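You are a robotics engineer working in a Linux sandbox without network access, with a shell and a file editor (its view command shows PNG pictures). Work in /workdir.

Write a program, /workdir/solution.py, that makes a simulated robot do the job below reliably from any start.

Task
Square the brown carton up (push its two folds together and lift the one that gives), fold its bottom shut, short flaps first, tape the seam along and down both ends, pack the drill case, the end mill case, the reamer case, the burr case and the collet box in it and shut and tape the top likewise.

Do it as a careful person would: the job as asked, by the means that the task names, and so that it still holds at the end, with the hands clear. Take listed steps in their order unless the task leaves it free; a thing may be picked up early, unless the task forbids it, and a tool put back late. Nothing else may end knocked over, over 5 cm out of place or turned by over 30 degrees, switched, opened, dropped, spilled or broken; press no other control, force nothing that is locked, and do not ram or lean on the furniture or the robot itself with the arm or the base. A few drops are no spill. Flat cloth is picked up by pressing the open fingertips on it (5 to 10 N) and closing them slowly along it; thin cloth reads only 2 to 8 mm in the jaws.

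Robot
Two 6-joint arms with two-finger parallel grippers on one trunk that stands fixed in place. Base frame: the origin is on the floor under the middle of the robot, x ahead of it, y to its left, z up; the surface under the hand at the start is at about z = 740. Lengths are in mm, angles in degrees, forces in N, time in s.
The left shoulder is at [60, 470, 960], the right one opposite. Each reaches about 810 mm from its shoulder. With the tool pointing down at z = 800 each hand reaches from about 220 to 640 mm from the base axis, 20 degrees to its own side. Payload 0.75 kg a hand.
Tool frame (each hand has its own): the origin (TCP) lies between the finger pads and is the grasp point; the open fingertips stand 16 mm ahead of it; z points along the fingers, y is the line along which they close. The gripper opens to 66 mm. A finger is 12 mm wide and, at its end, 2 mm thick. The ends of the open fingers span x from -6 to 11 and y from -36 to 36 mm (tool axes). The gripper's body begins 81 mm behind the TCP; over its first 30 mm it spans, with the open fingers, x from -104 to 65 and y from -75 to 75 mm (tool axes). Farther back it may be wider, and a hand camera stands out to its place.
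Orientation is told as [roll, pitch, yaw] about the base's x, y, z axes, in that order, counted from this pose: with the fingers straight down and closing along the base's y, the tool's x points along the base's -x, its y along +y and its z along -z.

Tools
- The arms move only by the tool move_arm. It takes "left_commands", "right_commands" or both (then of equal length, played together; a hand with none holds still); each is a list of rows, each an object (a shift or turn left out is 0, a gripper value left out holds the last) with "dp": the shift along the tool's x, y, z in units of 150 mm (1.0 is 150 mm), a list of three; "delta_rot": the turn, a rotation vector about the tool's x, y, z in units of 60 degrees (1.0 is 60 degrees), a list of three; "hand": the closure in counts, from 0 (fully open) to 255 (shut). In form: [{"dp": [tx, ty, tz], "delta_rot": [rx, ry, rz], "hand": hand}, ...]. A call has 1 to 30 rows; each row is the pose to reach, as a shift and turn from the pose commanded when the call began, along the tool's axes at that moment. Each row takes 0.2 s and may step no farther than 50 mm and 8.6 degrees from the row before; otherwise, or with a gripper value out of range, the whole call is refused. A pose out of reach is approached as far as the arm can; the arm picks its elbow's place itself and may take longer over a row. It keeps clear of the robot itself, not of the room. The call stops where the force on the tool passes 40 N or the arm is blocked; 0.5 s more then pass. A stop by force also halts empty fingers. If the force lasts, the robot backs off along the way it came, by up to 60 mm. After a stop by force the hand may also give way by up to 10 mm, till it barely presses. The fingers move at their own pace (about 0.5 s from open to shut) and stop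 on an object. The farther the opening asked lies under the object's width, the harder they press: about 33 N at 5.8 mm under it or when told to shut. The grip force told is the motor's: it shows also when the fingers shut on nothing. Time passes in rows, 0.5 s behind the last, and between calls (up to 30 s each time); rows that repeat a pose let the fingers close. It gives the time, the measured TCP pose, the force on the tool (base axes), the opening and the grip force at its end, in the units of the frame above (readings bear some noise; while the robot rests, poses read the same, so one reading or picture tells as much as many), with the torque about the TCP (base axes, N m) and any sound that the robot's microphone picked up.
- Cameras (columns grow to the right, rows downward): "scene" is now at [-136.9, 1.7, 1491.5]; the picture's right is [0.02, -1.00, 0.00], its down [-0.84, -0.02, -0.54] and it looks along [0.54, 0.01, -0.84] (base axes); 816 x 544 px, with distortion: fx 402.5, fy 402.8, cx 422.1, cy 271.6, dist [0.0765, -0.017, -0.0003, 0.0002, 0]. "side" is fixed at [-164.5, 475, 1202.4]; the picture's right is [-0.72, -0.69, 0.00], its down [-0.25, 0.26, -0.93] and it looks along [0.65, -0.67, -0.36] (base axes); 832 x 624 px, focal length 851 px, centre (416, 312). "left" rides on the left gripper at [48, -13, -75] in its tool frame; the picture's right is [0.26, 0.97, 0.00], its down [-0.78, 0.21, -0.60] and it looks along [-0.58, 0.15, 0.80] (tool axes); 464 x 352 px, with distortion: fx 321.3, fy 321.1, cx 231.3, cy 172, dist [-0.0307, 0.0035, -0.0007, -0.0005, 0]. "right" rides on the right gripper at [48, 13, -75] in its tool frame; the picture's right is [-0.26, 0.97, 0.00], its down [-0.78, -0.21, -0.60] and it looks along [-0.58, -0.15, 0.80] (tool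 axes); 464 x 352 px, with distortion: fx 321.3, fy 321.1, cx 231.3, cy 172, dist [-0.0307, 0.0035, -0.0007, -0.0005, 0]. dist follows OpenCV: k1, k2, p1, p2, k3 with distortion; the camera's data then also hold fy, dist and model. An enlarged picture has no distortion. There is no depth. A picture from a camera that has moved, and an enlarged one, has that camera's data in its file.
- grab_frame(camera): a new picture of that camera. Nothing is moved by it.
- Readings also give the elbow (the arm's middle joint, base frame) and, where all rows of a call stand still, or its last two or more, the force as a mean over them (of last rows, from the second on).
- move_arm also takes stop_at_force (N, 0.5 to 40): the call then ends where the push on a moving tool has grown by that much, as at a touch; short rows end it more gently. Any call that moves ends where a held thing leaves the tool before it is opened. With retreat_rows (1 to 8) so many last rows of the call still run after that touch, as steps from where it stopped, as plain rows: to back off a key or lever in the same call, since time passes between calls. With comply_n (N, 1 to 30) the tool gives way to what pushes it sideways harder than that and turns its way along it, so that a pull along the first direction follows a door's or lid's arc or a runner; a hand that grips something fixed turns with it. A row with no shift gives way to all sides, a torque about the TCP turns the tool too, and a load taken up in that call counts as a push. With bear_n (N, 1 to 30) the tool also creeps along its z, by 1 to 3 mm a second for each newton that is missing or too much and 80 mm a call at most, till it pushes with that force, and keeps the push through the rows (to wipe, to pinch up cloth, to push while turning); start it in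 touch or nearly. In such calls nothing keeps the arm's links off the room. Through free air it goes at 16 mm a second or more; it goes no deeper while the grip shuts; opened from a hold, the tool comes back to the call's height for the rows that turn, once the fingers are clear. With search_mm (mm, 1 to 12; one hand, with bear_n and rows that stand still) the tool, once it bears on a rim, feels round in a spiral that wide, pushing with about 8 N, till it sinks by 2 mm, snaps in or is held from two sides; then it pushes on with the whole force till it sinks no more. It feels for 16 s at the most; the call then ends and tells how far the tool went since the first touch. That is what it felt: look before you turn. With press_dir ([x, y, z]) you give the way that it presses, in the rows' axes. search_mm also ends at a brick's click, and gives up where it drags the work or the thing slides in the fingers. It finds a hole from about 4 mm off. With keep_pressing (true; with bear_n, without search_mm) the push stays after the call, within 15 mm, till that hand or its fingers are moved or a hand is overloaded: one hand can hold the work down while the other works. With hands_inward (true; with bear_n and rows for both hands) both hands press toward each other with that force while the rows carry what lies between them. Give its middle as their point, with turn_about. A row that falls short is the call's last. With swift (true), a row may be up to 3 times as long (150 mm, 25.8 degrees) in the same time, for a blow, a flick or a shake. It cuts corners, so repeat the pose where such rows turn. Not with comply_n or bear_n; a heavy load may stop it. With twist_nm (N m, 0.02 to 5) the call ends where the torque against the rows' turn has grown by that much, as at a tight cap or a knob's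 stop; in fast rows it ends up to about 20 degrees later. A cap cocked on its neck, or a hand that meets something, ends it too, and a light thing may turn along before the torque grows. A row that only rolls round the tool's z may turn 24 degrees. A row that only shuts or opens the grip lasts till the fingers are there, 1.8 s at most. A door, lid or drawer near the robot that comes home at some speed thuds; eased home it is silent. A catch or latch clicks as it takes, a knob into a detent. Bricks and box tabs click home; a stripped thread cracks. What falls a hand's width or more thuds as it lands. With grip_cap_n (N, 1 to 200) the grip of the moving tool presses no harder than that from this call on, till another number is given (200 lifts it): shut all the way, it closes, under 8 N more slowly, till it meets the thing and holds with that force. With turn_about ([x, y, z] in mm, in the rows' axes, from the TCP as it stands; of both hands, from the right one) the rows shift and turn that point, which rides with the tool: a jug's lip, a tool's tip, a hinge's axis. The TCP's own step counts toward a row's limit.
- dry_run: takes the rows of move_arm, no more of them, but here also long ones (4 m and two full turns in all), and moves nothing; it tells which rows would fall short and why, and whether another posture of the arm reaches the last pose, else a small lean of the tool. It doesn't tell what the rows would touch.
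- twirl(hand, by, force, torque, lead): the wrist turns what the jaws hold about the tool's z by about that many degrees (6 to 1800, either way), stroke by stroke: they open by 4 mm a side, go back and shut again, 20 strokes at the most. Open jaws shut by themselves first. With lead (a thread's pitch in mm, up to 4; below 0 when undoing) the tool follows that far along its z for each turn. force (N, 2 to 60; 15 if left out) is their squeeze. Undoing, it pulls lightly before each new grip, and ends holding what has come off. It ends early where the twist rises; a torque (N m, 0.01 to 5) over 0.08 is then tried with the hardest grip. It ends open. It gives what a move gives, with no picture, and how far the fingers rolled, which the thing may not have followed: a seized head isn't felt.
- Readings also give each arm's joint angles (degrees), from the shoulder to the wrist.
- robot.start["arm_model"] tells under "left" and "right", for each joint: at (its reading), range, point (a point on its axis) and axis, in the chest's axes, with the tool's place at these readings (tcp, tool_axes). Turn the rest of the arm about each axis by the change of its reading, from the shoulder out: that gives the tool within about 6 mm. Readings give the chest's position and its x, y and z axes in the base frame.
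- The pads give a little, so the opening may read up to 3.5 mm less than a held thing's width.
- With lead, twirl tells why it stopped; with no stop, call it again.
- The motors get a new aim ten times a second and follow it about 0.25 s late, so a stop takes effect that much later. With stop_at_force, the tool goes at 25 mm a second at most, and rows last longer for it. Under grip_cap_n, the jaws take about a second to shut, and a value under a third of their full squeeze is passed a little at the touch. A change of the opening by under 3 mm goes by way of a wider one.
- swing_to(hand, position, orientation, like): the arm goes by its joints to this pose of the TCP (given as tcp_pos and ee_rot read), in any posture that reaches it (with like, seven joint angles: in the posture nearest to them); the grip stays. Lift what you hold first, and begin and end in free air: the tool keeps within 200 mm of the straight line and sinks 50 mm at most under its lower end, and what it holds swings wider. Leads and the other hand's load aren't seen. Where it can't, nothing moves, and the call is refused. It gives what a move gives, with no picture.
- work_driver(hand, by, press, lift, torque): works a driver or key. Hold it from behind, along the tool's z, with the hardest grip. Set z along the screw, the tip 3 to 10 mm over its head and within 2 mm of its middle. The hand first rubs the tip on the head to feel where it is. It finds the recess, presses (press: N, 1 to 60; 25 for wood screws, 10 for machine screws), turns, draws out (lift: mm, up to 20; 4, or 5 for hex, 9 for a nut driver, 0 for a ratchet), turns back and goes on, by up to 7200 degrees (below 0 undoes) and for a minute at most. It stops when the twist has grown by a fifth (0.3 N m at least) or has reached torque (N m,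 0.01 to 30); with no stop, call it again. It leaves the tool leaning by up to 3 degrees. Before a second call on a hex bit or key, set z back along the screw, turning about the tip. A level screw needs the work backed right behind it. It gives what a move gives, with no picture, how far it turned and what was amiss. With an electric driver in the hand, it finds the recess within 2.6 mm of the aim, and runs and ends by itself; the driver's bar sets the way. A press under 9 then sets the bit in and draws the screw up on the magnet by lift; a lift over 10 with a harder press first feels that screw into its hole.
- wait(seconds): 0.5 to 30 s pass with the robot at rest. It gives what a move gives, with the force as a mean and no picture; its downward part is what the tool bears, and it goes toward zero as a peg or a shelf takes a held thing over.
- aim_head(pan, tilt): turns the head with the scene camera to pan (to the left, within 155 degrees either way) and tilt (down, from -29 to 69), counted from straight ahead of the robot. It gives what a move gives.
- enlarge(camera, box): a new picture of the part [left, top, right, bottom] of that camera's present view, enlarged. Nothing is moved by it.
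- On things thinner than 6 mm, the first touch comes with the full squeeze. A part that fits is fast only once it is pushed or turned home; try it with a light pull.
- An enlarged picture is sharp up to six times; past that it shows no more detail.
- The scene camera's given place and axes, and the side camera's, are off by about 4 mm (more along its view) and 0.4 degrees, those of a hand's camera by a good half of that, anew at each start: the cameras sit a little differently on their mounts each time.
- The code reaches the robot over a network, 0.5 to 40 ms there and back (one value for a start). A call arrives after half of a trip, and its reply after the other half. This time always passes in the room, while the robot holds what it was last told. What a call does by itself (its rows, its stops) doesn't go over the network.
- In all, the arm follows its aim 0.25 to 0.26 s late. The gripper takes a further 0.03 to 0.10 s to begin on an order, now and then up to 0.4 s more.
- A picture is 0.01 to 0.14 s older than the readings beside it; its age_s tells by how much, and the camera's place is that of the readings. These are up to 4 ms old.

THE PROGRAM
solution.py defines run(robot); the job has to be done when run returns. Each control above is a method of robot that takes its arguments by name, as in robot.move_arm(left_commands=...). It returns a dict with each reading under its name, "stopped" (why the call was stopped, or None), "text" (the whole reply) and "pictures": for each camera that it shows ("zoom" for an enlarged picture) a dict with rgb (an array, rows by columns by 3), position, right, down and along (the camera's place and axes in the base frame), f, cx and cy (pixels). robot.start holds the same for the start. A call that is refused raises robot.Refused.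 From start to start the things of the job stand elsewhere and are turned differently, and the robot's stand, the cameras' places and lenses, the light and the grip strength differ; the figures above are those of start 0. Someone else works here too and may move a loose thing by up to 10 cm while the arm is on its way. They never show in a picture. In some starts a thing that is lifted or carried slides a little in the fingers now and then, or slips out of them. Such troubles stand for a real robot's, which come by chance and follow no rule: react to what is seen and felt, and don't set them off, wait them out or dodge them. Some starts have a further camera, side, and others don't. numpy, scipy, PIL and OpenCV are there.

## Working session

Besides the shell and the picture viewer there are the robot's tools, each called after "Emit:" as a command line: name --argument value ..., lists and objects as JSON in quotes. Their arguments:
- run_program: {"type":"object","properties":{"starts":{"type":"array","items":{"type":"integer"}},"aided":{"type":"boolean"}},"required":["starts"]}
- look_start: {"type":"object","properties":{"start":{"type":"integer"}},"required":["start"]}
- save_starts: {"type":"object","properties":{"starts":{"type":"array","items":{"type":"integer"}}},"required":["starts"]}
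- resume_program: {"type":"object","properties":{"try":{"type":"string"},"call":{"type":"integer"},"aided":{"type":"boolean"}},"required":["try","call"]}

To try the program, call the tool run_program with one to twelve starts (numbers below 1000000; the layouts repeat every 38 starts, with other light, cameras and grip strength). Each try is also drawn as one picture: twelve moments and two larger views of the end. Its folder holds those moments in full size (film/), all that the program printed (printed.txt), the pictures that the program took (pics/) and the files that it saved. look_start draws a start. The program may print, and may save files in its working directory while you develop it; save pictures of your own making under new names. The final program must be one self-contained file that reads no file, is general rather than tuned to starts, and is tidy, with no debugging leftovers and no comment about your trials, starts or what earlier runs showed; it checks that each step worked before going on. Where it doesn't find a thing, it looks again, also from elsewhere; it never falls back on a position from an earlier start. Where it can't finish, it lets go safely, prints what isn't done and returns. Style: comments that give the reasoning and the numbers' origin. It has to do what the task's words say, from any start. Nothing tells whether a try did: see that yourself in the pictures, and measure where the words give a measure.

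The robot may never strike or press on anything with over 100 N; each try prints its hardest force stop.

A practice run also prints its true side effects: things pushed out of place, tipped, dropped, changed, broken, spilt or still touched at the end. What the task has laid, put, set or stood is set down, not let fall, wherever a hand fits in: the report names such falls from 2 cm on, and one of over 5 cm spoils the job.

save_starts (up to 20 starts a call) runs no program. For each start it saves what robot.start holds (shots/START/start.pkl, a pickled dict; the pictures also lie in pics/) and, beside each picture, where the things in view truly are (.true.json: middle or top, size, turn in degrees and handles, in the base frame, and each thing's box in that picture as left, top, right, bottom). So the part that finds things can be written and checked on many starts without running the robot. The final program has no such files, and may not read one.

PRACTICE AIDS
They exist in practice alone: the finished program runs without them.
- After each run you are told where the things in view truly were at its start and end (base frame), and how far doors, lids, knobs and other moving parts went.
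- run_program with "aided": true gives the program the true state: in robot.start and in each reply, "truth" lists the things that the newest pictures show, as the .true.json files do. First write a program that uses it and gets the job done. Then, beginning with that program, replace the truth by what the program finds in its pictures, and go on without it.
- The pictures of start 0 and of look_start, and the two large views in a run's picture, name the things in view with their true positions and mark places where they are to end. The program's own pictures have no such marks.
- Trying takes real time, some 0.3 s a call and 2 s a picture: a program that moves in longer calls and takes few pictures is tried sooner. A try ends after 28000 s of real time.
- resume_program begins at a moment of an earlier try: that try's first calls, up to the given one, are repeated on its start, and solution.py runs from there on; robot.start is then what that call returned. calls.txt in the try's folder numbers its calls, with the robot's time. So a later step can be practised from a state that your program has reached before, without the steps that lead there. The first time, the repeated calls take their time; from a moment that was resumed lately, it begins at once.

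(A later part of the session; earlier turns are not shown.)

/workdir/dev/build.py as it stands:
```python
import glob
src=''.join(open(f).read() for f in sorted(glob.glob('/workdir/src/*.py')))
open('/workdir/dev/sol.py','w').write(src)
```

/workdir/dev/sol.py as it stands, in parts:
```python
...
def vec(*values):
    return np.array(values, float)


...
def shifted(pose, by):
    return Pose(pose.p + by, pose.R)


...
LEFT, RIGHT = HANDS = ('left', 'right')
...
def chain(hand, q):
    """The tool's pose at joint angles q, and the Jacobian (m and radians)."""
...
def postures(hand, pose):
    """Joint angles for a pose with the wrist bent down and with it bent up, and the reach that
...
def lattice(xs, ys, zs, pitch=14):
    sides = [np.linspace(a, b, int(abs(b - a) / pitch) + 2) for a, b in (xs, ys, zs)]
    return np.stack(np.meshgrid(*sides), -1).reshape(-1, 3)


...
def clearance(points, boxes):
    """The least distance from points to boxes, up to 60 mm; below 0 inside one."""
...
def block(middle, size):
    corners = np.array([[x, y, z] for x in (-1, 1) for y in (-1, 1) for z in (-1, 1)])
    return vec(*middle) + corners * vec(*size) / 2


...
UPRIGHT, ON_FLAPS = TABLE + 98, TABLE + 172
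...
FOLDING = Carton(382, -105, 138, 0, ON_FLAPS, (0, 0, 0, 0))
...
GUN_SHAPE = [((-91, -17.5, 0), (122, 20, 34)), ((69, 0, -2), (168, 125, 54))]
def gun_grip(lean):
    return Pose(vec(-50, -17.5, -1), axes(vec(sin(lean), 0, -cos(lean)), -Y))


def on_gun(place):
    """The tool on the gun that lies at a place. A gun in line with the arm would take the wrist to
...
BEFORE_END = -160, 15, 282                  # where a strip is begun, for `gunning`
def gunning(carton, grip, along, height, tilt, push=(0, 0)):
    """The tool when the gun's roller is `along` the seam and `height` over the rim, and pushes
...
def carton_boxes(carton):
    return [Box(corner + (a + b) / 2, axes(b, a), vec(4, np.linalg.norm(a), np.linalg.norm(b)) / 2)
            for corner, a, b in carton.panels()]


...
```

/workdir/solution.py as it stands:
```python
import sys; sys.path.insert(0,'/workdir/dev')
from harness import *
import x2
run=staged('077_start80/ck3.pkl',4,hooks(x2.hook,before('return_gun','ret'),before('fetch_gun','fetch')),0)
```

```bash
cd /workdir/dev; cut -c1-150 ../runs/081_start80/log.txt
```

```text
  [211] NOTE  stopped in row 2 (right hand): the held thing left the tool; the commanded pose is now the measured 
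  [219] fold_short_flaps [322.0, -158.0, 864.0] -44.0 90 bbf=-1.4 fbf=-0.1 rbf=107.1 rw=87.3
  [243] fold_long_flaps [333.0, -167.0, 864.0] -35.0 90 bbf=90.5 btf=0.1 bw=90.8 fbf=90.5 lbf=93.9 ltf=0 lw=89.2 rbf=94.7 rw=89.2
[243] saved fetch
[252]  true grip [-47.7 -17.4  -1.7] lean 49.6 up [-0.1  0.   1. ] tcp [ 389.4 -692.3  804.9] w 21.7
[254]  true grip [-47.8 -16.4  -1.8] lean 51.8 up [-0.1 -0.   1. ] tcp [ 388.8 -694.4  875.9] w 21.7
[256]  true grip [-47.4 -16.1  -0.3] lean 53.8 up [-0.1 -0.7  0.7] tcp [ 404.5 -717.8 1162.4] w 21.7
[258]  true grip [-46.5 -16.6  -2.3] lean 54.2 up [-0.1 -0.8  0.6] tcp [ 473.2 -464.3 1205.1] w 21.7
[260]  true grip [-48.8 -19.8  -2.9] lean 53.7 up [-0.5 -0.8  0.2] tcp [ 449.  -399.2 1179.6] w 21.7
[262]  true grip [-50.4 -20.8  -6.1] lean 53.2 up [-0.9 -0.3 -0. ] tcp [ 423.3 -416.7 1145.5] w 21.7
[264]  true grip [-51.1 -19.4  -5.8] lean 53.6 up [-1.  -0.2 -0. ] tcp [ 471.9 -256.6 1141.3] w 21.7
[266]  true grip [-50.5 -20.   -6.1] lean 53.3 up [-1.  -0.2 -0.1] tcp [ 570.3 -232.5 1113.7] w 21.7
  [268] grip [-55.  -17.5  -2.9] 55
[270]  true grip [-51.3 -20.4  -7. ] lean 53.8 up [-1.  -0.2  0. ] tcp [ 560.9 -222.3 1045.2] w 21.7
[273]  true grip [-51.1 -19.1  -6. ] lean 53.5 up [-1.  -0.2  0. ] tcp [ 529.  -199.2 1062.4] w 22.1
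[275]  true grip [-50.8 -18.6  -6.7] lean 53.5 up [-1.  -0.2  0. ] tcp [ 529.8 -198.4 1080.1] w 22.1
[282]  true grip [-51.6 -20.1  -6.4] lean 53.9 up [-1.  -0.2  0. ] tcp [ 492.8 -176.8 1109.3] w 21.6
[284]  true grip [-52.3 -20.2  -5.7] lean 53.6 up [-1.  -0.1  0. ] tcp [ 432.1 -136.7 1113.3] w 21.6
[290]  true grip [-52.4 -18.2  -4.3] lean 53.1 up [-0.4  0.9  0. ] tcp [ 188.4   29.2 1040. ] w 21.8
[300]  true grip [-53.8 -20.4  -4. ] lean 52.9 up [-0.5  0.8  0. ] tcp [ 160.3   44.8 1025. ] w 22.0
[302]  true grip [-53.9 -20.2  -4.1] lean 54.0 up [-0.6  0.8 -0. ] tcp [162.8  43.9 982.4] w 22.4
[304]  true grip [-52.5 -20.   -4.3] lean 54.2 up [-0.8  0.6 -0. ] tcp [ 195.8   28.1 1021.6] w 22.4
[306]  true grip [-53.1 -20.   -4.4] lean 54.3 up [-0.9  0.3 -0. ] tcp [ 225.6    9.4 1051.5] w 22.4
[308]  true grip [-52.8 -19.5  -4.9] lean 54.0 up [-1.   0.3  0. ] tcp [ 229.2    6.8 1054.8] w 22.4
  [309] NOTE heard: snap None
[310]  true grip [-51.9 -20.3  -5.1] lean 54.0 up [-1.   0.2 -0. ] tcp [ 243.9   -7.2 1174.6] w 22.4
  [310] strip whole True
[312]  true grip [-52.7 -20.1  -5.6] lean 54.0 up [-1. -0.  0.] tcp [ 372.3  -95.5 1171.5] w 22.5
[314]  true grip [-53.  -20.2  -6.1] lean 54.0 up [-1.  -0.2  0. ] tcp [ 495.3 -184.7 1155.7] w 22.4
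[316]  true grip [-52.6 -20.2  -6.1] lean 54.1 up [-1.  -0.2  0. ] tcp [ 541.  -214.8 1142.6] w 22.4
[318] saved ret
[320]  true grip [-56.2 -19.9  -5.7] lean 53.8 up [-0.9 -0.3  0.2] tcp [ 349.7 -311.4 1115.2] w 21.7
[322]  true grip [-55.2 -21.7  -3.9] lean 54.2 up [-0.8 -0.5  0.2] tcp [ 410.6 -417.6 1135. ] w 21.7
[324]  true grip [-52.2 -18.1  -1.9] lean 54.2 up [-0.3 -0.8  0.5] tcp [ 454.1 -396.9 1185.3] w 21.7
[326]  true grip [-53.  -16.9  -0.9] lean 54.2 up [-0.1 -0.8  0.7] tcp [ 445.1 -609.  1199.4] w 21.7
  [327] NOTE heard: thud None
[328]  true grip [233.3 154.4 292.3] lean 13.4 up [ 0.6 -0.2  0.8] tcp [ 410.9 -728.7 1019.5] w 0.0
  [329] NOTE heard: thud stopped in row 1 (right hand): the held thing left the tool; the commanded pose is now the measured 
  at seal:2107 > f:169 > return_gun:2075 > travel:476 > glide:431
Trying to fold and tape its bottom: stopped in row 1 (right hand): the held thing left the tool; the commanded pose is now the measured one.
== [330] TROUBLE t=646 cpu=24 heard ipheard: rip, ripheard: ripheard: snapheard: thudheard: thud
    [333.0, -160.0, 864.0] -35.0 90 bbf=90.6 bw=90.8 lbf=93.8 lw=89.2
    true [378.2 -97.6 864. ] yaw -35.0 up [ 0. -0. -1.] th 89.2 | seen [ 377.8 -102.9  145.3   -2.3  912.    90.    90.    90.    90. ]
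== [331] FAILED t=646 cpu=24 heard 
    [333.0, -160.0, 864.0] -35.0 90 bbf=90.6 bw=90.8 lbf=93.8 lw=89.2
    true [378.2 -97.6 864. ] yaw -35.0 up [ 0. -0. -1.] th 89.2 | seen [ 377.8 -102.9  145.3   -2.3  912.    90.    90.    90.    90. ]
```

```bash
cd /workdir/dev && cat > t30.py <<'EOF'
from tv import *
grip=gun_grip(53)
GP=np.vstack([lattice(*block(*part)[[0,-1]].T,25) for part in GUN_SHAPE])
def pts(q):
    P=chain(RIGHT,q)[0]; return P.p+(GP-grip.p)@grip.R@P.R.T,P
places=[(495,-606,9),(441,-526,13),(455,-519,25),(496,-439,-2),(524,-518,26),(523,-657,-7),(375,-639,7),(438,-568,-2),(385,-730,10),(419,-650,34),(456,-534,-10),(456,-534,-25),(380,-450,-20),(540,-530,-20)]
for H in (ON_FLAPS,UPRIGHT):
  c=FOLDING._replace(height=H); qb=postures(RIGHT,gunning(c,grip,*BEFORE_END))[0][0]; print('qb',qb)
  for pl in places:
    qa=postures(RIGHT,shifted(on_gun(vec(*pl)),110*Z))[0][0]; o=[]
    for k in np.linspace(0,1,9):
        G,P=pts(qa+k*(qb-qa)); o.append((*G.mean(0),G[:,2].min()-740,G[:,0].max(),clearance(G,carton_boxes(c._replace(flaps=(90,)*4)))))
    o=np.array(o); print(pl,qa.round(),'low',o[:,3].astype(int),'xmax %d'%o[:,4].max(),'ymin %d'%o[:,1].min(),'zmax %d'%(o[:,2].max()-740),'cl %d'%o[:,5].min())
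EOF
python3 t30.py
```

```text
qb [ 12.7  18.6  64.   30.4  73.1 -33.9]
(495, -606, 9) [-37.  10. 129.  82.  31.  64.] low [ 85 106 113 111 105 102 106 123 152] xmax 701 ymin -601 zmax 269 cl 32
(441, -526, 13) [-31.  -1. 146.  92.  30.  54.] low [ 85 113 125 124 117 111 112 125 152] xmax 651 ymin -518 zmax 269 cl 19
(455, -519, 25) [-33.   5. 137.  78.  38.  57.] low [ 85  99 103  99  94  93 101 120 152] xmax 639 ymin -501 zmax 269 cl 24
(496, -439, -2) [   7.    1.  142. -133.   13.  -37.] low [ 85 147 174 165 128  90  74 102 152] xmax 738 ymin -580 zmax 269 cl 42
(524, -518, 26) [-27.  14. 124.  75.  36.  66.] low [ 85 100 104 100  95  94 102 121 152] xmax 697 ymin -499 zmax 269 cl 23
(523, -657, -7) [-34.  12. 126.  92.  19.  68.] low [ 85 119 135 135 128 120 118 128 152] xmax 757 ymin -665 zmax 269 cl 33
(375, -639, 7) [-59.   1. 142.  75.  43.  53.] low [ 85  95  95  91  87  87  97 118 152] xmax 626 ymin -635 zmax 269 cl 42
(438, -568, -2) [-31.  -3. 149. 109.  21.  49.] low [ 85 129 152 156 148 135 128 132 152] xmax 686 ymin -572 zmax 269 cl 22
(385, -730, 10) [-66.  15. 122.  63.  51.  58.] low [ 85  86  82  77  74  78  91 115 152] xmax 626 ymin -724 zmax 269 cl 42
(419, -650, 34) [-56.  18. 116.  55.  61.  55.] low [ 85  80  73  66  64  70  86 113 152] xmax 626 ymin -626 zmax 269 cl 42
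(456, -534, -10) [-16.  -4. 149. 146.  13.  26.] low [ 85 147 184 213 213 189 161 143 152] xmax 718 ymin -537 zmax 297 cl 22
(456, -534, -25) [   1.   -4.  149. -114.   20.  -47.] low [ 85 127 139 123  94  69  68 103 152] xmax 662 ymin -627 zmax 269 cl 42
(380, -450, -20) [ 28. -15. 161. -91.  32. -51.] low [ 85 103 100  82  63  54  67 108 152] xmax 626 ymin -511 zmax 269 cl 42
(540, -530, -20) [  -2.    8.  133. -111.   14.  -55.] low [ 85 130 143 128  98  72  70 104 152] xmax 737 ymin -622 zmax 269 cl 42
qb [ 12.7  18.6  78.3  33.6  61.  -42.1]
(495, -606, 9) [-37.  10. 129.  82.  31.  64.] low [85 90 85 73 59 49 47 56 78] xmax 690 ymin -601 zmax 195 cl 35
(441, -526, 13) [-31.  -1. 146.  92.  30.  54.] low [85 96 94 83 69 57 52 59 78] xmax 639 ymin -518 zmax 195 cl 25
(455, -519, 25) [-33.   5. 137.  78.  38.  57.] low [85 85 77 64 51 42 42 54 78] xmax 631 ymin -501 zmax 195 cl 26
(496, -439, -2) [   7.    1.  142. -133.   13.  -37.] low [ 85 126 136 117  78  38  17  36  78] xmax 724 ymin -565 zmax 195 cl 42
(524, -518, 26) [-27.  14. 124.  75.  36.  66.] low [85 86 77 64 51 43 43 55 78] xmax 690 ymin -499 zmax 195 cl 27
(523, -657, -7) [-34.  12. 126.  92.  19.  68.] low [ 85 101 102  92  77  63  57  61  78] xmax 744 ymin -665 zmax 195 cl 38
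(375, -639, 7) [-59.   1. 142.  75.  43.  53.] low [85 82 72 58 45 38 39 52 78] xmax 626 ymin -635 zmax 195 cl 42
(438, -568, -2) [-31.  -3. 149. 109.  21.  49.] low [ 85 109 116 109  93  76  65  65  78] xmax 672 ymin -572 zmax 195 cl 29
(385, -730, 10) [-66.  15. 122.  63.  51.  58.] low [85 75 61 46 35 30 34 50 78] xmax 626 ymin -724 zmax 195 cl 42
(419, -650, 34) [-56.  18. 116.  55.  61.  55.] low [85 70 54 38 27 24 30 48 78] xmax 626 ymin -626 zmax 195 cl 42
(456, -534, -10) [-16.  -4. 149. 146.  13.  26.] low [ 85 131 152 161 146 120  94  75  78] xmax 704 ymin -537 zmax 238 cl 29
(456, -534, -25) [   1.   -4.  149. -114.   20.  -47.] low [ 85 108 105  82  48  20  12  38  78] xmax 650 ymin -613 zmax 195 cl 42
(380, -450, -20) [ 28. -15. 161. -91.  32. -51.] low [85 87 72 48 23  8 12 43 78] xmax 626 ymin -507 zmax 195 cl 42
(540, -530, -20) [  -2.    8.  133. -111.   14.  -55.] low [ 85 110 109  86  52  22  13  38  78] xmax 727 ymin -606 zmax 195 cl 42
```

```bash
cd /workdir; ls; wc -l src/*.py; ls dev | head -100; cat dev/ed.py; cat dev/harness.py 2>/dev/null | head -150
```

```text
bak
dev
pics
runs
shots
solution.py
src
start0
tools
view
   229 src/a_model.py
   278 src/b_arms.py
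   525 src/c_vision.py
   113 src/d_eyes.py
   265 src/e_paths.py
   171 src/f_plan.py
   652 src/g_job.py
  2233 total
__pycache__
build.py
col.py
ds.py
ed.py
ev.py
ev2.py
fake.py
harness.py
job.py
kin.py
l.sh
lib.py
m.sh
ortho.py
p.py
plan.py
q.py
q.sh
sheet.py
sol.py
t1.py
t10.py
t11.py
t12.py
t2.py
t20.py
t21.py
t22.py
t23.py
t24.py
t25.py
t26.py
t27.py
t28.py
t29.py
t3.py
t30.py
t4.py
t5.py
t6.py
t7.py
t8.py
t9.py
te.py
tg.py
tg2.py
tg3.py
tgr.py
tt.py
tv.py
vis.py
x1.py
x2.py
import subprocess
def sub(f,a,b):
    f='/workdir/src/'+f; s=open(f).read(); assert s.count(a)==1,(f,a,s.count(a)); open(f,'w').write(s.replace(a,b))
def between(f,a,b,new):
    """replace from marker a up to (not including) marker b"""
    f='/workdir/src/'+f; s=open(f).read(); assert s.count(a)==1,(f,a,s.count(a)); i=s.index(a); j=s.index(b,i+1) if b else len(s); open(f,'w').write(s[:i]+new+s[j:])
def build(): subprocess.run(['python3','/workdir/dev/build.py'],cwd='/workdir')
def dev(line): open('/workdir/solution.py','w').write("import sys; sys.path.insert(0,'/workdir/dev')\nfrom harness import *\n"+line+'\n')
"""dev only: logs truth, counts calls, saves checkpoints"""
import glob,sys,os,pickle,contextlib,traceback,time; sys.path.insert(0,'/workdir/dev')
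import sol
from sol import *
np.set_printoptions(precision=1,suppress=True,linewidth=220)
class Spy:
    def __init__(s,robot,n=0,start=None):
        s.r=robot; s.n=n; s.start=start or robot.start; s.Refused=robot.Refused; s.now={}; s.truth={}; s.clock=0; s.watch=None; s.pics=[]; s.q=None
    def __getattr__(s,name):
        def f(**k):
            s.n+=1; r=getattr(s.r,name)(**k); s.clock=r.get('clock',s.clock)
            if r.get('truth') and r.get('pictures'):
                t=r['truth']; s.now={x['name']:x for x in (t['things'] if isinstance(t,dict) else t)}; s.truth.update(s.now)
            if 'left_tcp_pos' in r: s.q={h:np.delete(r[h+'_joint angles'],2) for h in HANDS}
            if name=='enlarge': s.pics.append((s.n,{a:b for a,b in r['pictures']['zoom'].items() if a!='rgb'},dict(s.now),s.q))
            odd=[l for l in r['text'].split('\n') if 'heard' in l or 'reach' in l]
            if r.get('stopped') or any(set(l.replace(',','').split())-{'heard:','rip'} for l in odd): print(f'  [{s.n}] NOTE',' | '.join(odd)[:120],r.get('stopped') and r['stopped'][:100])
            if name=='move_arm' and s.watch: s.watch(r)
            return r
        return f
def angles(T):
    o={k.replace('brown carton ',''):v['now'] for k,v in T.items() if 'now' in v}; c=T.get('brown carton',{})
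    return f"T {c.get('centre')} {c.get('yaw')} {c.get('tilt')} "+' '.join(''.join(w[0] for w in k.split())+'=%g'%v for k,v in sorted(o.items()))
def boxpose(now):
    T={k.replace('brown carton','').strip():v for k,v in now.items() if k.startswith('brown')}
    th=[T[k]['now'] for k in ('left wall','right wall') if k in T]+[180-T[k]['now'] for k in ('back wall',) if k in T]
    th=th[0] if th else 90; d=vec(cos(th),0,sin(th)); e=vec(-sin(th),0,cos(th))
    W={'front':-75*d-2*Z,'back':75*d+2*Z,'left':-100*X+2*e,'right':100*X-2*e}; P=[];Q=[]
    for k,v in T.items():
        w=k.split()
        if k=='': P.append(W['front']);Q.append(v['centre'])
        elif w[-1]=='wall': P.append(W[w[0]]);Q.append(v['centre'])
        elif w[-1]=='flap': P.append(W[w[0]]+Y*(48 if w[0] in('front','back') else 45)*(1 if w[1]=='top' else -1));Q.append(v['pivot'])
    if len(P)<3: return None
    P=np.array(P,float);Q=np.array(Q,float); R=Rotation.align_vectors(Q-Q.mean(0),P-P.mean(0))[0].as_matrix()
    return Q.mean(0)-R@P.mean(0),R,th
def logged(fn):
    def run(robot):
        with open('log.txt','w',buffering=1) as f, contextlib.redirect_stdout(f):
            spy=Spy(robot)
            try: fn(spy)
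            except Exception: traceback.print_exc(file=f)
            pickle.dump(spy.pics,open('pics.pkl','wb'))
    return run
def report(spy,job,tag):
    v=job.eyes.view(vec(420,-60,800),620); b=boxpose(spy.now); print(f'== [{spy.n}] {tag} t={spy.clock:.0f} cpu={time.process_time():.0f} heard',job.motion.heard[-60:]); job.motion.heard=''
    print('   ',angles(spy.now)[2:]); 
    if b: print('    true',b[0],'yaw %.1f'%azimuth(b[1][:,0]),'up',b[1][:,1],'th',b[2],'| seen',np.array([*job.carton[:5],*job.carton.flaps]) if job.carton else job.lying if job.lying is not None else job.flat)
def save(spy,job,i):
    r=job.motion.robot; job.motion.robot=None; pickle.dump((spy.n,i,job,spy.truth),open(f'ck{i}.pkl','wb')); job.motion.robot=r
def staged(resume=None,last=99,hook=None,tries=2):
    @logged
    def run(spy):
        i=0
        if resume:
            spy.n,i,job,spy.truth=pickle.load(open(glob.glob('/workdir/runs/'+resume)[0],'rb')); job.motion.robot=spy; i+=1; [a.__dict__.setdefault('guessed',True) for a in job.motion.arms.values()]
        else: job=Job(spy)
        if hook: hook(spy,job)
        notes(spy,job,tries)
        for i,(words,*step) in list(enumerate(job.steps()))[i:last+1]:
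            if not job.attempt(words,*step): report(spy,job,'FAILED'); return
            report(spy,job,f'{i} {words}'); save(spy,job,i)
    return run
def peek(spy,job,tag='',width=450):
    c=job.carton; m=job.motion; job.eyes.view(c.rim,width); b=boxpose(spy.now); F=lambda v:vec(v@c.along,v@c.across,v[2])
    A=angles(spy.now).split(); A=[a for a in A if '=' in a and 'w=' not in a]
    print(f'[{spy.n}] {tag}',' '.join(A),'box',b and F(b[0]-c.rim+48*Z),b and '%.0f'%wrap(azimuth(b[1][:,0])-c.yaw,180),b and '%.0f'%np.degrees(np.arccos(min(1,abs(b[1][2,1])))),'lag',*[F(m.lag(h)) for h in HANDS],'F',*['%.0f'%np.linalg.norm(m.goal(h).push[:3]) for h in HANDS])
def stepwise(spy,job,when=lambda k:k.get('step',30)<=8):
    m=job.motion; follow=Motion.follow
    def f(self,paths,**k):
        if not when(k): return follow(self,paths,**k)
        for row in zip(*paths.values()): follow(self,{h:[p] for h,p in zip(paths,row)},**k); peek(spy,job)
    Motion.follow=f
def truegun(spy,job):
    g=spy.now.get('blue tape gun')
    if not g: return None
    P=job.motion.pose(RIGHT); G=P.R@job.grip.R.T; C=vec(*g['centre'])
    a=unit(G@vec(-93,-17.5,0)); d=unit(vec(*g['handles'][0])-C); return C,Rotation.from_rotvec(np.cross(a,d)).as_matrix()@G
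def gunlog(spy,job):
    roll=Job.roll
    def f(self,*way,**k):
        roll(self,*way,**k); c=self.carton; self.eyes.view(c.rim+way[-1][0]*c.along+60*Z,420); t=truegun(spy,job); F=lambda v:vec(v@c.along,v@c.across,v[2])
        A=' '.join(a for a in angles(spy.now).split() if 'f=' in a); b=boxpose(spy.now)
        print(f'[{spy.n}]',np.array(way[-1][:3],float),'read',np.array(self.roller()),'true',t and F(t[0]+t[1]@ROLLER-c.rim),'w',self.motion.opening(RIGHT),'box',b and F(b[0]-c.rim+48*Z))
    Job.roll=f

def griplog(spy,job):
    g=Motion.grip
    def f(self,jaws,**k):
        g(self,jaws,**k)
        if len(jaws)==2: peek(spy,job,'grip %s read %s'%(np.array(list(jaws.values())),[self.opening(h) for h in HANDS]))
    Motion.grip=f

class Enough(Exception): pass
def notes(spy,job,tries):
    """log sub-steps and troubles; give up after `tries` troubles in one step"""
    def wrapm(name):
        g=getattr(Job,name)
        if hasattr(g,'plain'): g=g.plain
        def f(self,*a):
            r=g(self,*a)
            if name=='lay_strip': print(f'  [{spy.n}] strip whole',r)
            elif name=='pick': print(f'  [{spy.n}] picked',a[0],a[1],tuple(np.round(a[2])),self.layout.cases[a[0]],'true',spy.truth.get(a[0],{}).get('centre'),'w',self.motion.opening(a[1]),'sunk %.1f'%self.sunk[2])
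            elif name=='start_fold': print(f'  [{spy.n}] fold gave',r,a[1])
            elif name=='look_at_grip': print(f'  [{spy.n}] grip',self.grip.p,'%.0f'%np.degrees(np.arctan2(self.grip.R[0,2],-self.grip.R[2,2])))
            else: self.eyes.view(self.carton.rim,500); print(f'  [{spy.n}] {name}',angles(spy.now)[2:])
            return r
        f.plain=g; setattr(Job,name,f)
    for n in ('fold_short_flaps','fold_long_flaps','lay_strip','pick','look_at_grip','start_fold'): wrapm(n)
    w=getattr(Job.withdraw,'plain',Job.withdraw); at=getattr(Job.attempt,'plain',Job.attempt); count=[0]
    def withdraw(self):
        report(spy,self,'TROUBLE') if self.eyes.white is not None else None
        count[0]+=1
        if count[0]>tries: raise Enough
        w(self)
    def attempt(self,words,step,*a):
        count[0]=0
        def traced(*a):
            try: step(*a)
            except Trouble:
                print('  at',' > '.join(f'{f.name}:{f.lineno}' for f in traceback.extract_tb(sys.exc_info()[2])[1:6])); raise
        try: return at(self,words,traced,*a)
        except Enough: return False
    withdraw.plain=w; attempt.plain=at; Job.withdraw=withdraw; Job.attempt=attempt
def sqlog(spy,job):
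    m=job.motion; follow=Motion.follow
    def f(self,paths,**k):
        if k.get('step',30)>10: return follow(self,paths,**k)
        for row in zip(*paths.values()):
            follow(self,{h:[p] for h,p in zip(paths,row)},**k); job.eyes.view(vec(*job.flat[:2],780),620); b=boxpose(spy.now); c=spy.now.get('brown carton',{})
            print(f'[{spy.n}] th',b and b[2],'front',c.get('centre'),c.get('yaw'),c.get('tilt'),'tips',*[tip_of(m.pose(h)) for h in HANDS],'lag',*[m.lag(h) for h in HANDS],'F',*[np.array(m.reading[h+'_ft_force']) for h in HANDS],'%.0f'%np.linalg.norm(m.goal(RIGHT).push[:3]))
    Motion.follow=f
def thlog(spy,job,limit=12):
    m=job.motion; follow=Motion.follow
    def f(self,paths,**k):
        if k.get('step',30)>limit: return follow(self,paths,**k)
        for row in zip(*paths.values()):
            follow(self,{h:[p] for h,p in zip(paths,row)},**k); job.eyes.view(vec(400,-130,820),620); b=boxpose(spy.now)
            if not b: print(f'[{spy.n}] none'); continue
            L=lambda p:(p-b[0])@b[1]
            print(f'[{spy.n}] t={spy.clock:.0f} th',b[2],'mid',b[0],'up',b[1][:,1],'tips in box',*[L(tip_of(m.pose(h))) for h in HANDS],'lag',*[m.lag(h) for h in HANDS],'%.0f'%np.linalg.norm(m.goal(RIGHT).push[:3]))
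    Motion.follow=f

def longlog(spy,job):
    g=Job.fold_long_flaps
    def f(self):
        old=Motion.follow; stepwise(spy,job,lambda k:True)
        try: g(self)
        finally: Motion.follow=old
    Job.fold_long_flaps=f
```

```bash
cd /workdir; cat src/a_model.py src/b_arms.py
```

```text
"""Square, fold, tape, pack and seal the brown carton.

The carton is too light to stay put under one hand, so every fold is made by both hands pushing
against each other. The joints are soft, so each pose carries the push that is expected there, and
the command is set beyond the pose by as much as the joints will give. Things are found by fitting
the outline of a small model to their colour in the picture.

Lengths are in mm, angles in degrees and forces in N, in the base frame unless a comment says
otherwise. On the carton, `along` runs with the seam towards the left hand's end, and `across`
runs at right angles to it towards the long wall that is nearer the robot.
"""
from collections import namedtuple
from copy import copy
from functools import partial

import cv2
import numpy as np
from scipy.optimize import least_squares, minimize
from scipy.spatial.transform import Rotation


class Trouble(Exception):
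    """A step did not work; the message tells what was seen or felt."""


# ---------------------------------------------------------------------------------------------
# Geometry

X, Y, Z = np.eye(3)
NONE = np.zeros(3)
TABLE = 740.0                               # height of the table top
DOWN = np.diag([-1.0, 1.0, -1.0])           # the tool's axes at roll = pitch = yaw = 0

# A tool pose: TCP, axes, and the force (optionally also the torque, N m) that it is to exert.
Pose = namedtuple('Pose', 'p R push', defaults=[NONE])


def vec(*values):
    return np.array(values, float)


def unit(v):
    return v / np.linalg.norm(v)


def sin(degrees):
    return np.sin(np.radians(degrees))


def cos(degrees):
    return np.cos(np.radians(degrees))


def heading(degrees):
    return vec(cos(degrees), sin(degrees), 0)


def azimuth(v):
    return np.degrees(np.arctan2(v[1], v[0]))


def wrap(degrees, period=360):
    return (degrees + period / 2) % period - period / 2


def rot(axis, degrees):
    x, y, z = unit(axis)
    K = np.array([[0, -z, y], [z, 0, -x], [-y, x, 0]])
    return np.eye(3) + sin(degrees) * K + (1 - cos(degrees)) * K @ K


def turn_between(R0, R1):
    """The rotation vector, in degrees about the axes of R0, that leads to R1."""
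    return Rotation.from_matrix(R0.T @ R1).as_rotvec(degrees=True)


def axes(z, y):
    """Tool axes with the fingers along z, closing as nearly along y as they can."""
    z = unit(z)
    x = unit(np.cross(y, z))
    return np.column_stack([x, np.cross(z, x), z])


def leaning(way, lean, roll=0):
    """Fingers that point `lean` from straight down towards `way`. At roll 0 the jaws are level
    and the gripper's bulky side (its -x) is uppermost."""
    return axes(way * sin(lean) - Z * cos(lean), np.cross(Z, way)) @ rot(Z, roll)


TIP = vec(3, 0, 16)                         # the end of the shut fingers, in the tool's axes


def tip_at(point, R, push=NONE, side=0):
    """The pose that puts the fingertips' end at a point; with `side`, the end of the finger that
    stands so far along the tool's y."""
    return Pose(point - R @ (TIP + side * Y), R, push)


def tip_of(pose, side=0):
    return pose.p + pose.R @ (TIP + side * Y)


def shifted(pose, by):
    return Pose(pose.p + by, pose.R)


def between(a, b, step, turn):
    """How many rows a straight move takes."""
    return max(1, int(np.ceil(max(np.linalg.norm(b.p - a.p) / step,
                                  np.linalg.norm(turn_between(a.R, b.R)) / turn) - 1e-6)))


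def blend(a, b, rows):
    """The poses of a straight move from a to b, without a itself."""
    turn = turn_between(a.R, b.R)
    first, last = (np.r_[pose.push, NONE][:6] for pose in (a, b))
    return [Pose(a.p + k * (b.p - a.p),
                 a.R @ Rotation.from_rotvec(k * turn, degrees=True).as_matrix(),
                 first + k * (last - first)) for k in np.arange(1, rows + 1) / rows]


# ---------------------------------------------------------------------------------------------
# The arms' model. Lengths and ranges are those of robot.start['arm_model']; the right arm is the
# left one mirrored.

LEFT, RIGHT = HANDS = ('left', 'right')
MIRROR = {LEFT: -1, RIGHT: 1}
SHOULDER = {LEFT: vec(60, 470, 960), RIGHT: vec(60, -470, 960)}
UPPER_ARM, FOREARM, HAND_LENGTH = vec(60, 0, 300), 300.0, 200.0
RANGES = np.array([[-175, 175], [-104, 70], [2, 178], [-175, 175], [-105, 126], [-175, 175]])

# Joint stiffness (N m per radian) and the lag from friction (degrees), fitted to the difference
# between commanded and read joint angles.
STIFFNESS = vec(78, 265, 227, 45, 80, 20)
FRICTION_LAG = vec(0.12, 0.45, 0.38, 0.17, 0.1, 0.1)


def chain(hand, q):
    """The tool's pose at joint angles q, and the Jacobian (m and radians)."""
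    s = MIRROR[hand]
    waist = rot(Z, s * q[0])
    fore = waist @ rot(Y, q[1] + q[2])
    rolled = fore @ rot(Z, s * q[3])
    R = rolled @ rot(Y, q[4]) @ rot(Z, s * q[5])
    elbow = SHOULDER[hand] + waist @ rot(Y, q[1]) @ UPPER_ARM
    wrist = elbow + FOREARM * fore[:, 2]
    p = wrist + HAND_LENGTH * R[:, 2]
    spin = np.array([s * Z, waist[:, 1], waist[:, 1], s * fore[:, 2], rolled[:, 1], s * R[:, 2]])
    lever = (p - np.array([SHOULDER[hand], SHOULDER[hand], elbow, wrist, wrist, wrist])) / 1000
    return Pose(p, R), np.hstack([np.cross(spin, lever), spin]).T


def postures(hand, pose):
    """Joint angles for a pose with the wrist bent down and with it bent up, and the reach that
    is left over (mm)."""
    s = MIRROR[hand]
    wrist = pose.p - HAND_LENGTH * pose.R[:, 2] - SHOULDER[hand]
    upper, distance = np.linalg.norm(UPPER_ARM), np.linalg.norm(wrist)
    crook = np.degrees(np.arctan2(UPPER_ARM[0], UPPER_ARM[2]))
    bend = np.arccos(np.clip((distance ** 2 - upper ** 2 - FOREARM ** 2) / (2 * upper * FOREARM),
                             -1, 1))
    lift = (np.arctan2(np.hypot(*wrist[:2]), wrist[2])
            - np.arctan2(FOREARM * np.sin(bend), upper + FOREARM * np.cos(bend)))
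    arm = [s * azimuth(wrist), np.degrees(lift) - crook, np.degrees(bend) + crook]
    M = (rot(Z, s * arm[0]) @ rot(Y, arm[1] + arm[2])).T @ pose.R
    pitch = np.degrees(np.arccos(np.clip(M[2, 2], -1, 1)))
    first, last = s * azimuth(M[:, 2]), s * azimuth([-M[2, 0], M[2, 1]])
    return ([vec(*arm, first, pitch, last), vec(*arm, wrap(first + 180), -pitch, wrap(last + 180))],
            upper + FOREARM - distance)


def nearest_posture(hand, pose, q):
    """The joint angles for a pose that lie nearest q, and their margin to the arm's limits."""
    both, spare = postures(hand, pose)
    best = min(both, key=lambda option: np.abs(option - q).sum())
    return best, min(spare, (best - RANGES[:, 0]).min(), (RANGES[:, 1] - best).min())


def margin(hand, poses, q):
    """The least margin (mm or degrees) along straight moves through poses, beginning at q. A
    joint that would have to jump, as near the wrist's singularity, counts against it."""
    least = nearest_posture(hand, poses[0], q)[1]
    for a, b in zip(poses, poses[1:]):
        for pose in blend(a, b, between(a, b, 25, 5)):
            following, spare = nearest_posture(hand, pose, q)
            least, q = min(least, spare, 30 - np.abs(following - q).max()), following
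    return least


def droop(q, J):
    """How far the joints sink under the arm's own weight (degrees), fitted like STIFFNESS."""
    fore = sin(q[1] + q[2])
    return vec(0, 0.15 + 1.05 * sin(q[1] + 11.3) + 0.45 * fore - J[2, 4], 0.8 * fore - 0.35,
               -3.5 * J[2, 3], -J[2, 4], 0)


def lattice(xs, ys, zs, pitch=14):
    sides = [np.linspace(a, b, int(abs(b - a) / pitch) + 2) for a, b in (xs, ys, zs)]
    return np.stack(np.meshgrid(*sides), -1).reshape(-1, 3)


def finger_points(opening, length=70):
    """Corners of the fingers' cross-sections in the tool's axes: 10 mm by 2 mm at the end, and
    growing at 18 degrees on the edges and 21 degrees on the backs."""
    return np.array([TIP + (i * (5 + 0.32 * back), j * (opening / 2 + 2 + 0.38 * back), -back)
                     for back in range(0, length + 1, 10) for i in (-1, 0, 1) for j in (-1, 1)])


# The rest of the gripper in the tool's axes: finger rail, camera, mount and wrist.
BODY = np.vstack([lattice((-30, 30), (-75, 75), (-75, -100)),
                  lattice((40, 65), (-26, 26), (-70, -90)),
                  lattice((-40, -110), (-22, 22), (-100, -150)),
                  lattice((-28, 28), (-28, 28), (-100, -225), 30)])

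# An obstacle: middle, axes and half sizes.
Box = namedtuple('Box', 'middle axes half')
PLATE = Box(vec(-20, 0, 783), np.eye(3), vec(200, 700, 50))     # the deck that bears the arms


def clearance(points, boxes):
    """The least distance from points to boxes, up to 60 mm; below 0 inside one."""
    least, middle = 60.0, points.mean(0)
    radius = np.linalg.norm(points - middle, axis=1).max()
    for box in boxes:
        if np.max(np.abs((middle - box.middle) @ box.axes) - box.half) - radius < least:
            out = np.abs((points - box.middle) @ box.axes) - box.half
            least = min(least, (np.linalg.norm(np.maximum(out, 0), axis=1)
                                + np.minimum(out.max(1), 0)).min())
    return least


# ---------------------------------------------------------------------------------------------
# Moving

# Waist, shoulder and elbow at rest: the wrist is 500 mm over the table and out at the side, so
# the hand may turn any way there, and it hides none of the work from the head's camera.
REST = {LEFT: vec(18, -15, 100, 0, 85, 0), RIGHT: vec(-10, -15, 100, 0, 85, 0)}


def by_hand(pairs):
    """Pairs of (left pose, right pose) as each hand's path."""
    return dict(zip(HANDS, zip(*pairs)))


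class Arm:
    """What has been asked of one arm, and how to ask so that it gets there."""

    def __init__(self, hand):
        self.hand = hand
        self.zero = np.zeros(6)             # true joint angles less the read ones
        self.load = (0.0, NONE)             # weight in the hand, and its middle in the tool's axes

    def restart(self, q):
        """Take the place where the arm is as its goal: at the beginning, and after a stop."""
        self.goal, self.q = chain(self.hand, q)[0], q
        self.bias, self.drag = np.zeros(6), np.zeros(6)
        self.sent, self.guessed = self.command(self.q, NONE), True

    def command(self, q, push):
        """The pose to command so that the soft joints come to rest at q, exerting `push`."""
        self.drag = np.clip(self.drag + (q - self.q) / 0.15, -1, 1)
        self.q = q
        pose, J = chain(self.hand, q)
        weight, middle = self.load
        wrench = np.r_[push, NONE][:6] + np.r_[weight * Z, np.cross(pose.R @ middle / 1000, weight * Z)]
        give = np.degrees(J.T @ wrench / STIFFNESS)
        aim = q - self.zero - droop(q, J) + FRICTION_LAG * self.drag + self.bias + give
        return chain(self.hand, aim)[0]


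class Motion:
    """Moves of one or both hands. Arguments named `paths`, `poses` or `jaws` map hands to theirs."""

    def __init__(self, robot):
        self.robot, self.reading, self.heard = robot, robot.start, ''
        self.arms = {hand: Arm(hand) for hand in HANDS}
        self.restart()

    def call(self, name, **arguments):
        try:
            reply = getattr(self.robot, name)(**arguments)
        except self.robot.Refused as refusal:
            raise Trouble(f'{name} was refused: {refusal}') from None
        if 'left_tcp_pos' in reply:
            self.reading = reply
        self.heard += ''.join(line for line in reply['text'].splitlines() if 'heard' in line)
        return reply

    def act(self, name, **arguments):
        """A call that moves."""
        try:
            reply = self.call(name, **arguments)
            if reply['stopped'] or 'out of reach' in reply['text']:
                raise Trouble(reply['stopped'] or 'a pose was out of reach')
        except Trouble:
            self.restart()
            raise

    def restart(self):
        for hand, arm in self.arms.items():
            arm.restart(self.joints(hand))

    def joints(self, hand):
        """The true joint angles. The third of the seven readings is a dummy."""
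        return np.delete(self.reading[hand + '_joint angles'], 2) + self.arms[hand].zero

    def pose(self, hand):
        return chain(hand, self.joints(hand))[0]

    def set_zero(self, hand, zero):
        arm = self.arms[hand]
        arm.q, arm.zero = arm.q + zero - arm.zero, zero
        arm.goal = chain(hand, arm.q)[0]

    def opening(self, hand):
        return self.reading[hand + '_gripper_width']

    def goal(self, hand):
        return self.arms[hand].goal

    def lag(self, hand):
        return self.goal(hand).p - self.pose(hand).p

    def send(self, rows, jaws=None, **options):
        """Play rows of (joint angles, push), at most 30 a call and less than half a turn."""
        commands = {hand: [] for hand in rows}
        last = [self.arms[hand].sent for hand in rows]
        for row in zip(*rows.values()):
            poses = [self.arms[hand].command(*wish) for hand, wish in zip(rows, row)]
            count = max(between(a, b, 49, 8.5) for a, b in zip(last, poses))    # a row's limits
            for hand, a, b in zip(rows, last, poses):
                commands[hand] += blend(a, b, count)
            last = poses
        while any(commands.values()):
            count = 0
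            for row in zip(*(commands[hand][:30] for hand in rows)):
                if count and any(np.linalg.norm(turn_between(self.arms[hand].sent.R, pose.R)) > 160
                                 for hand, pose in zip(rows, row)):
                    break
                count += 1
            arguments = {}
            for hand in rows:
                origin = self.arms[hand].sent
                grip = {'hand': round(255 * (1 - min(jaws[hand], 66) / 66))} if hand in (jaws or ()) else {}
                arguments[hand + '_commands'] = [
                    {'dp': (origin.R.T @ (pose.p - origin.p) / 150).tolist(),
                     'delta_rot': (turn_between(origin.R, pose.R) / 60).tolist(), **grip}
                    for pose in commands[hand][:count]]
            self.act('move_arm', **arguments, **options)
            for hand in rows:
                self.arms[hand].sent, commands[hand] = commands[hand][count - 1], commands[hand][count:]

    def follow(self, paths, step=30, turn=6, jaws=None, **options):
        """Move in straight lines through lists of poses, at `step` mm and `turn` degrees a row.
        A push changes by 1.5 N a row at most, since it stands for a shift of some millimetres."""
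        rows = {hand: [] for hand in paths}
        last = {hand: self.goal(hand) for hand in paths}
        q = {hand: self.arms[hand].q for hand in paths}
        for poses in zip(*paths.values()):
            count = max(max(between(last[hand], pose, step, turn),
                            int(np.linalg.norm(pose.push[:3] - last[hand].push[:3]) / 1.5) + 1)
                        for hand, pose in zip(paths, poses))
            for hand, pose in zip(paths, poses):
                for row in blend(last[hand], pose, count):
                    following, spare = nearest_posture(hand, row, q[hand])
                    if spare < 0 or np.abs(following - q[hand]).max() > 40:
                        raise Trouble(f'the {hand} hand cannot reach {np.round(row.p)}')
                    q[hand] = following
                    rows[hand].append((following, row.push))
                last[hand] = pose
        for hand in paths:
            self.arms[hand].goal = last[hand]
        self.send(rows, jaws, **options)

    def move(self, hand, *poses, jaw=None, **options):
        self.follow({hand: poses}, jaws=None if jaw is None else {hand: jaw}, **options)

    def both(self, *pairs, **options):
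        self.follow(by_hand(pairs), **options)

    def grip(self, jaws, **options):
        self.follow({hand: [self.goal(hand)] * 2 for hand in jaws}, jaws=jaws, **options)

    def pinch(self, jaws, force):
        """Set the jaws on card, which springs in them; the robot may take that for a loss and stop."""
        for _ in range(3):
            try:
                return self.grip(jaws, grip_cap_n=force)
            except Trouble as trouble:
                if 'left the tool' not in str(trouble):
                    raise

    def bend(self, poses, angles, pushes):
        """Take both hands through the pairs poses(angle, pushes) against a resistance that is not
        known. A hand that trails lacks as much push as its joints have given, and gets most of it."""
        for angle in angles:
            for _ in range(3):
                pair = poses(angle, pushes)
                self.both(pair, step=8)
                trails, gives = [], []
                for hand, pose in zip(HANDS, pair):
                    lever = unit(pose.push) @ chain(hand, self.arms[hand].q)[1][:3]
                    trails.append(self.lag(hand) @ unit(pose.push))
                    gives.append(1000 * np.sum(lever ** 2 / STIFFNESS))
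                pushes = np.clip(pushes + 0.7 * np.divide(trails, np.maximum(gives, 1.5)), 1, 18)
                if max(trails) < 6:
                    break
        return pushes

    def trim(self, *hands):
        """In free air: take what the joints now miss their goal by into all later commands."""
        for hand in hands:
            arm = self.arms[hand]
            arm.bias = arm.bias + arm.q - self.joints(hand)

    def glide(self, routes, jaws=None):
        """Move by the joints through lists of joint angles; the hand that is done first waits."""
        rows = {}
        for hand, route in routes.items():
            q, rows[hand] = self.arms[hand].q, []
            for target in route:
                poses = [chain(hand, q + k * (target - q))[0] for k in np.linspace(0, 1, 9)]
                count = max(int(np.abs(target - q).max() / 8) + 1,
                            *(between(a, b, 40 / 8, 7.5 / 8) for a, b in zip(poses, poses[1:])))
                rows[hand] += [(angles, NONE) for angles in np.linspace(q, target, count + 1)[1:]]
                q = target
        count = max(map(len, rows.values()))
        for hand, row in rows.items():
            row += row[-1:] * (count - len(row))
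            self.arms[hand].goal = chain(hand, row[-1][0])[0]
        self.send(rows, jaws)
        for hand in routes:
            if np.abs(self.joints(hand) - self.arms[hand].q).max() > 25:
                self.restart()
                raise Trouble(f'the {hand} arm took another posture than the one asked for')

    def folded(self, hand):
        """The arm drawn back and up in its own plane."""
        q = self.arms[hand].q
        return np.r_[q[0], REST[hand][1:3], q[3:]]

    def rest(self, *hands, jaws=None):
        """Draw the arms back to their rest, leaving the wrists as they are."""
        self.glide({hand: [self.folded(hand), np.r_[REST[hand][:3], self.arms[hand].q[3:]]]
                    for hand in hands}, jaws)

    def swing(self, hand, q):
        """swing_to takes the wrist through its singularity. It also names a pose outright, whereas
        rows count from the last command, which after a stop is only guessed."""
        arm = self.arms[hand]
        arm.bias, arm.guessed = np.zeros(6), False
        arm.goal, arm.sent = chain(hand, q)[0], arm.command(q, NONE)
        turn = Rotation.from_matrix(arm.sent.R @ DOWN.T).as_euler('xyz', degrees=True)
        self.act('swing_to', hand=hand, position=arm.sent.p.tolist(), orientation=turn.tolist(),
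                 like=np.insert(q, 2, 0).tolist())

    def travel(self, targets, jaws=None):
        """Go to joint angles by way of the rest, where the wrist has room to turn."""
        def resting(hand, bend):
            q = self.arms[hand].q
            return np.r_[REST[hand][:3], q[3], bend, q[5]]

        bends = {hand: self.arms[hand].q[4] for hand in targets}
        routes = {hand: [self.folded(hand), resting(hand, np.copysign(max(abs(bend), 30), bend))]
                  for hand, bend in bends.items()}
        swings = [hand for hand in targets if bends[hand] * targets[hand][4] < 0 or self.arms[hand].guessed]
        if swings:
            self.glide({hand: [route[0], resting(hand, np.copysign(30, bends[hand]))]
                        for hand, route in routes.items()}, jaws)
            for hand in swings:
                self.swing(hand, resting(hand, np.copysign(30, targets[hand][4])))
            routes = {hand: [] for hand in targets}
        for hand, target in targets.items():
            arm = REST[hand][:3]
            routes[hand] += [np.r_[arm, target[3:]], np.r_[target[0], arm[1:], target[3:]], target]
        self.glide(routes, jaws)

    def begin(self, paths, jaws=None):
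        """Travel to the first poses of paths, in the postures that can follow them best."""
        targets = {}
        for hand, poses in paths.items():
            options = [(margin(hand, poses, q), q) for q in postures(hand, poses[0])[0]]
            spare, targets[hand] = max(options, key=lambda option: min(option[0], 12) + (option[1][4] > 0))
            if spare < 0:
                raise Trouble(f'the {hand} hand cannot work at {np.round(poses[-1].p)}')
        self.travel(targets, jaws)
        self.trim(*paths)

    def settle(self, *hands):
        """In free air: take up what the joints miss their goal by."""
        self.trim(*hands)
        self.follow({hand: [self.goal(hand)] for hand in hands})

    def lift(self, hand, by, **options):
        self.move(hand, shifted(self.goal(hand), by), **options)

    def back_out(self, hand):
        """From wherever a hand is: back along its fingers and up, as far as it reaches."""
        pose = self.goal(hand)
        back = shifted(pose, -20 * pose.R[:, 2])
        rise = max(0, TABLE + 210 - tip_of(back)[2])
        for share in (1, 0.6, 0.3):
            path = [Pose(pose.p, pose.R), *lifting(hand, back, max(45, share * rise))]
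            if margin(hand, path, self.arms[hand].q) > 0 and postures(hand, path[-1])[1] > 25:
                self.move(hand, *path, step=15)
                break
        self.rest(hand)
```

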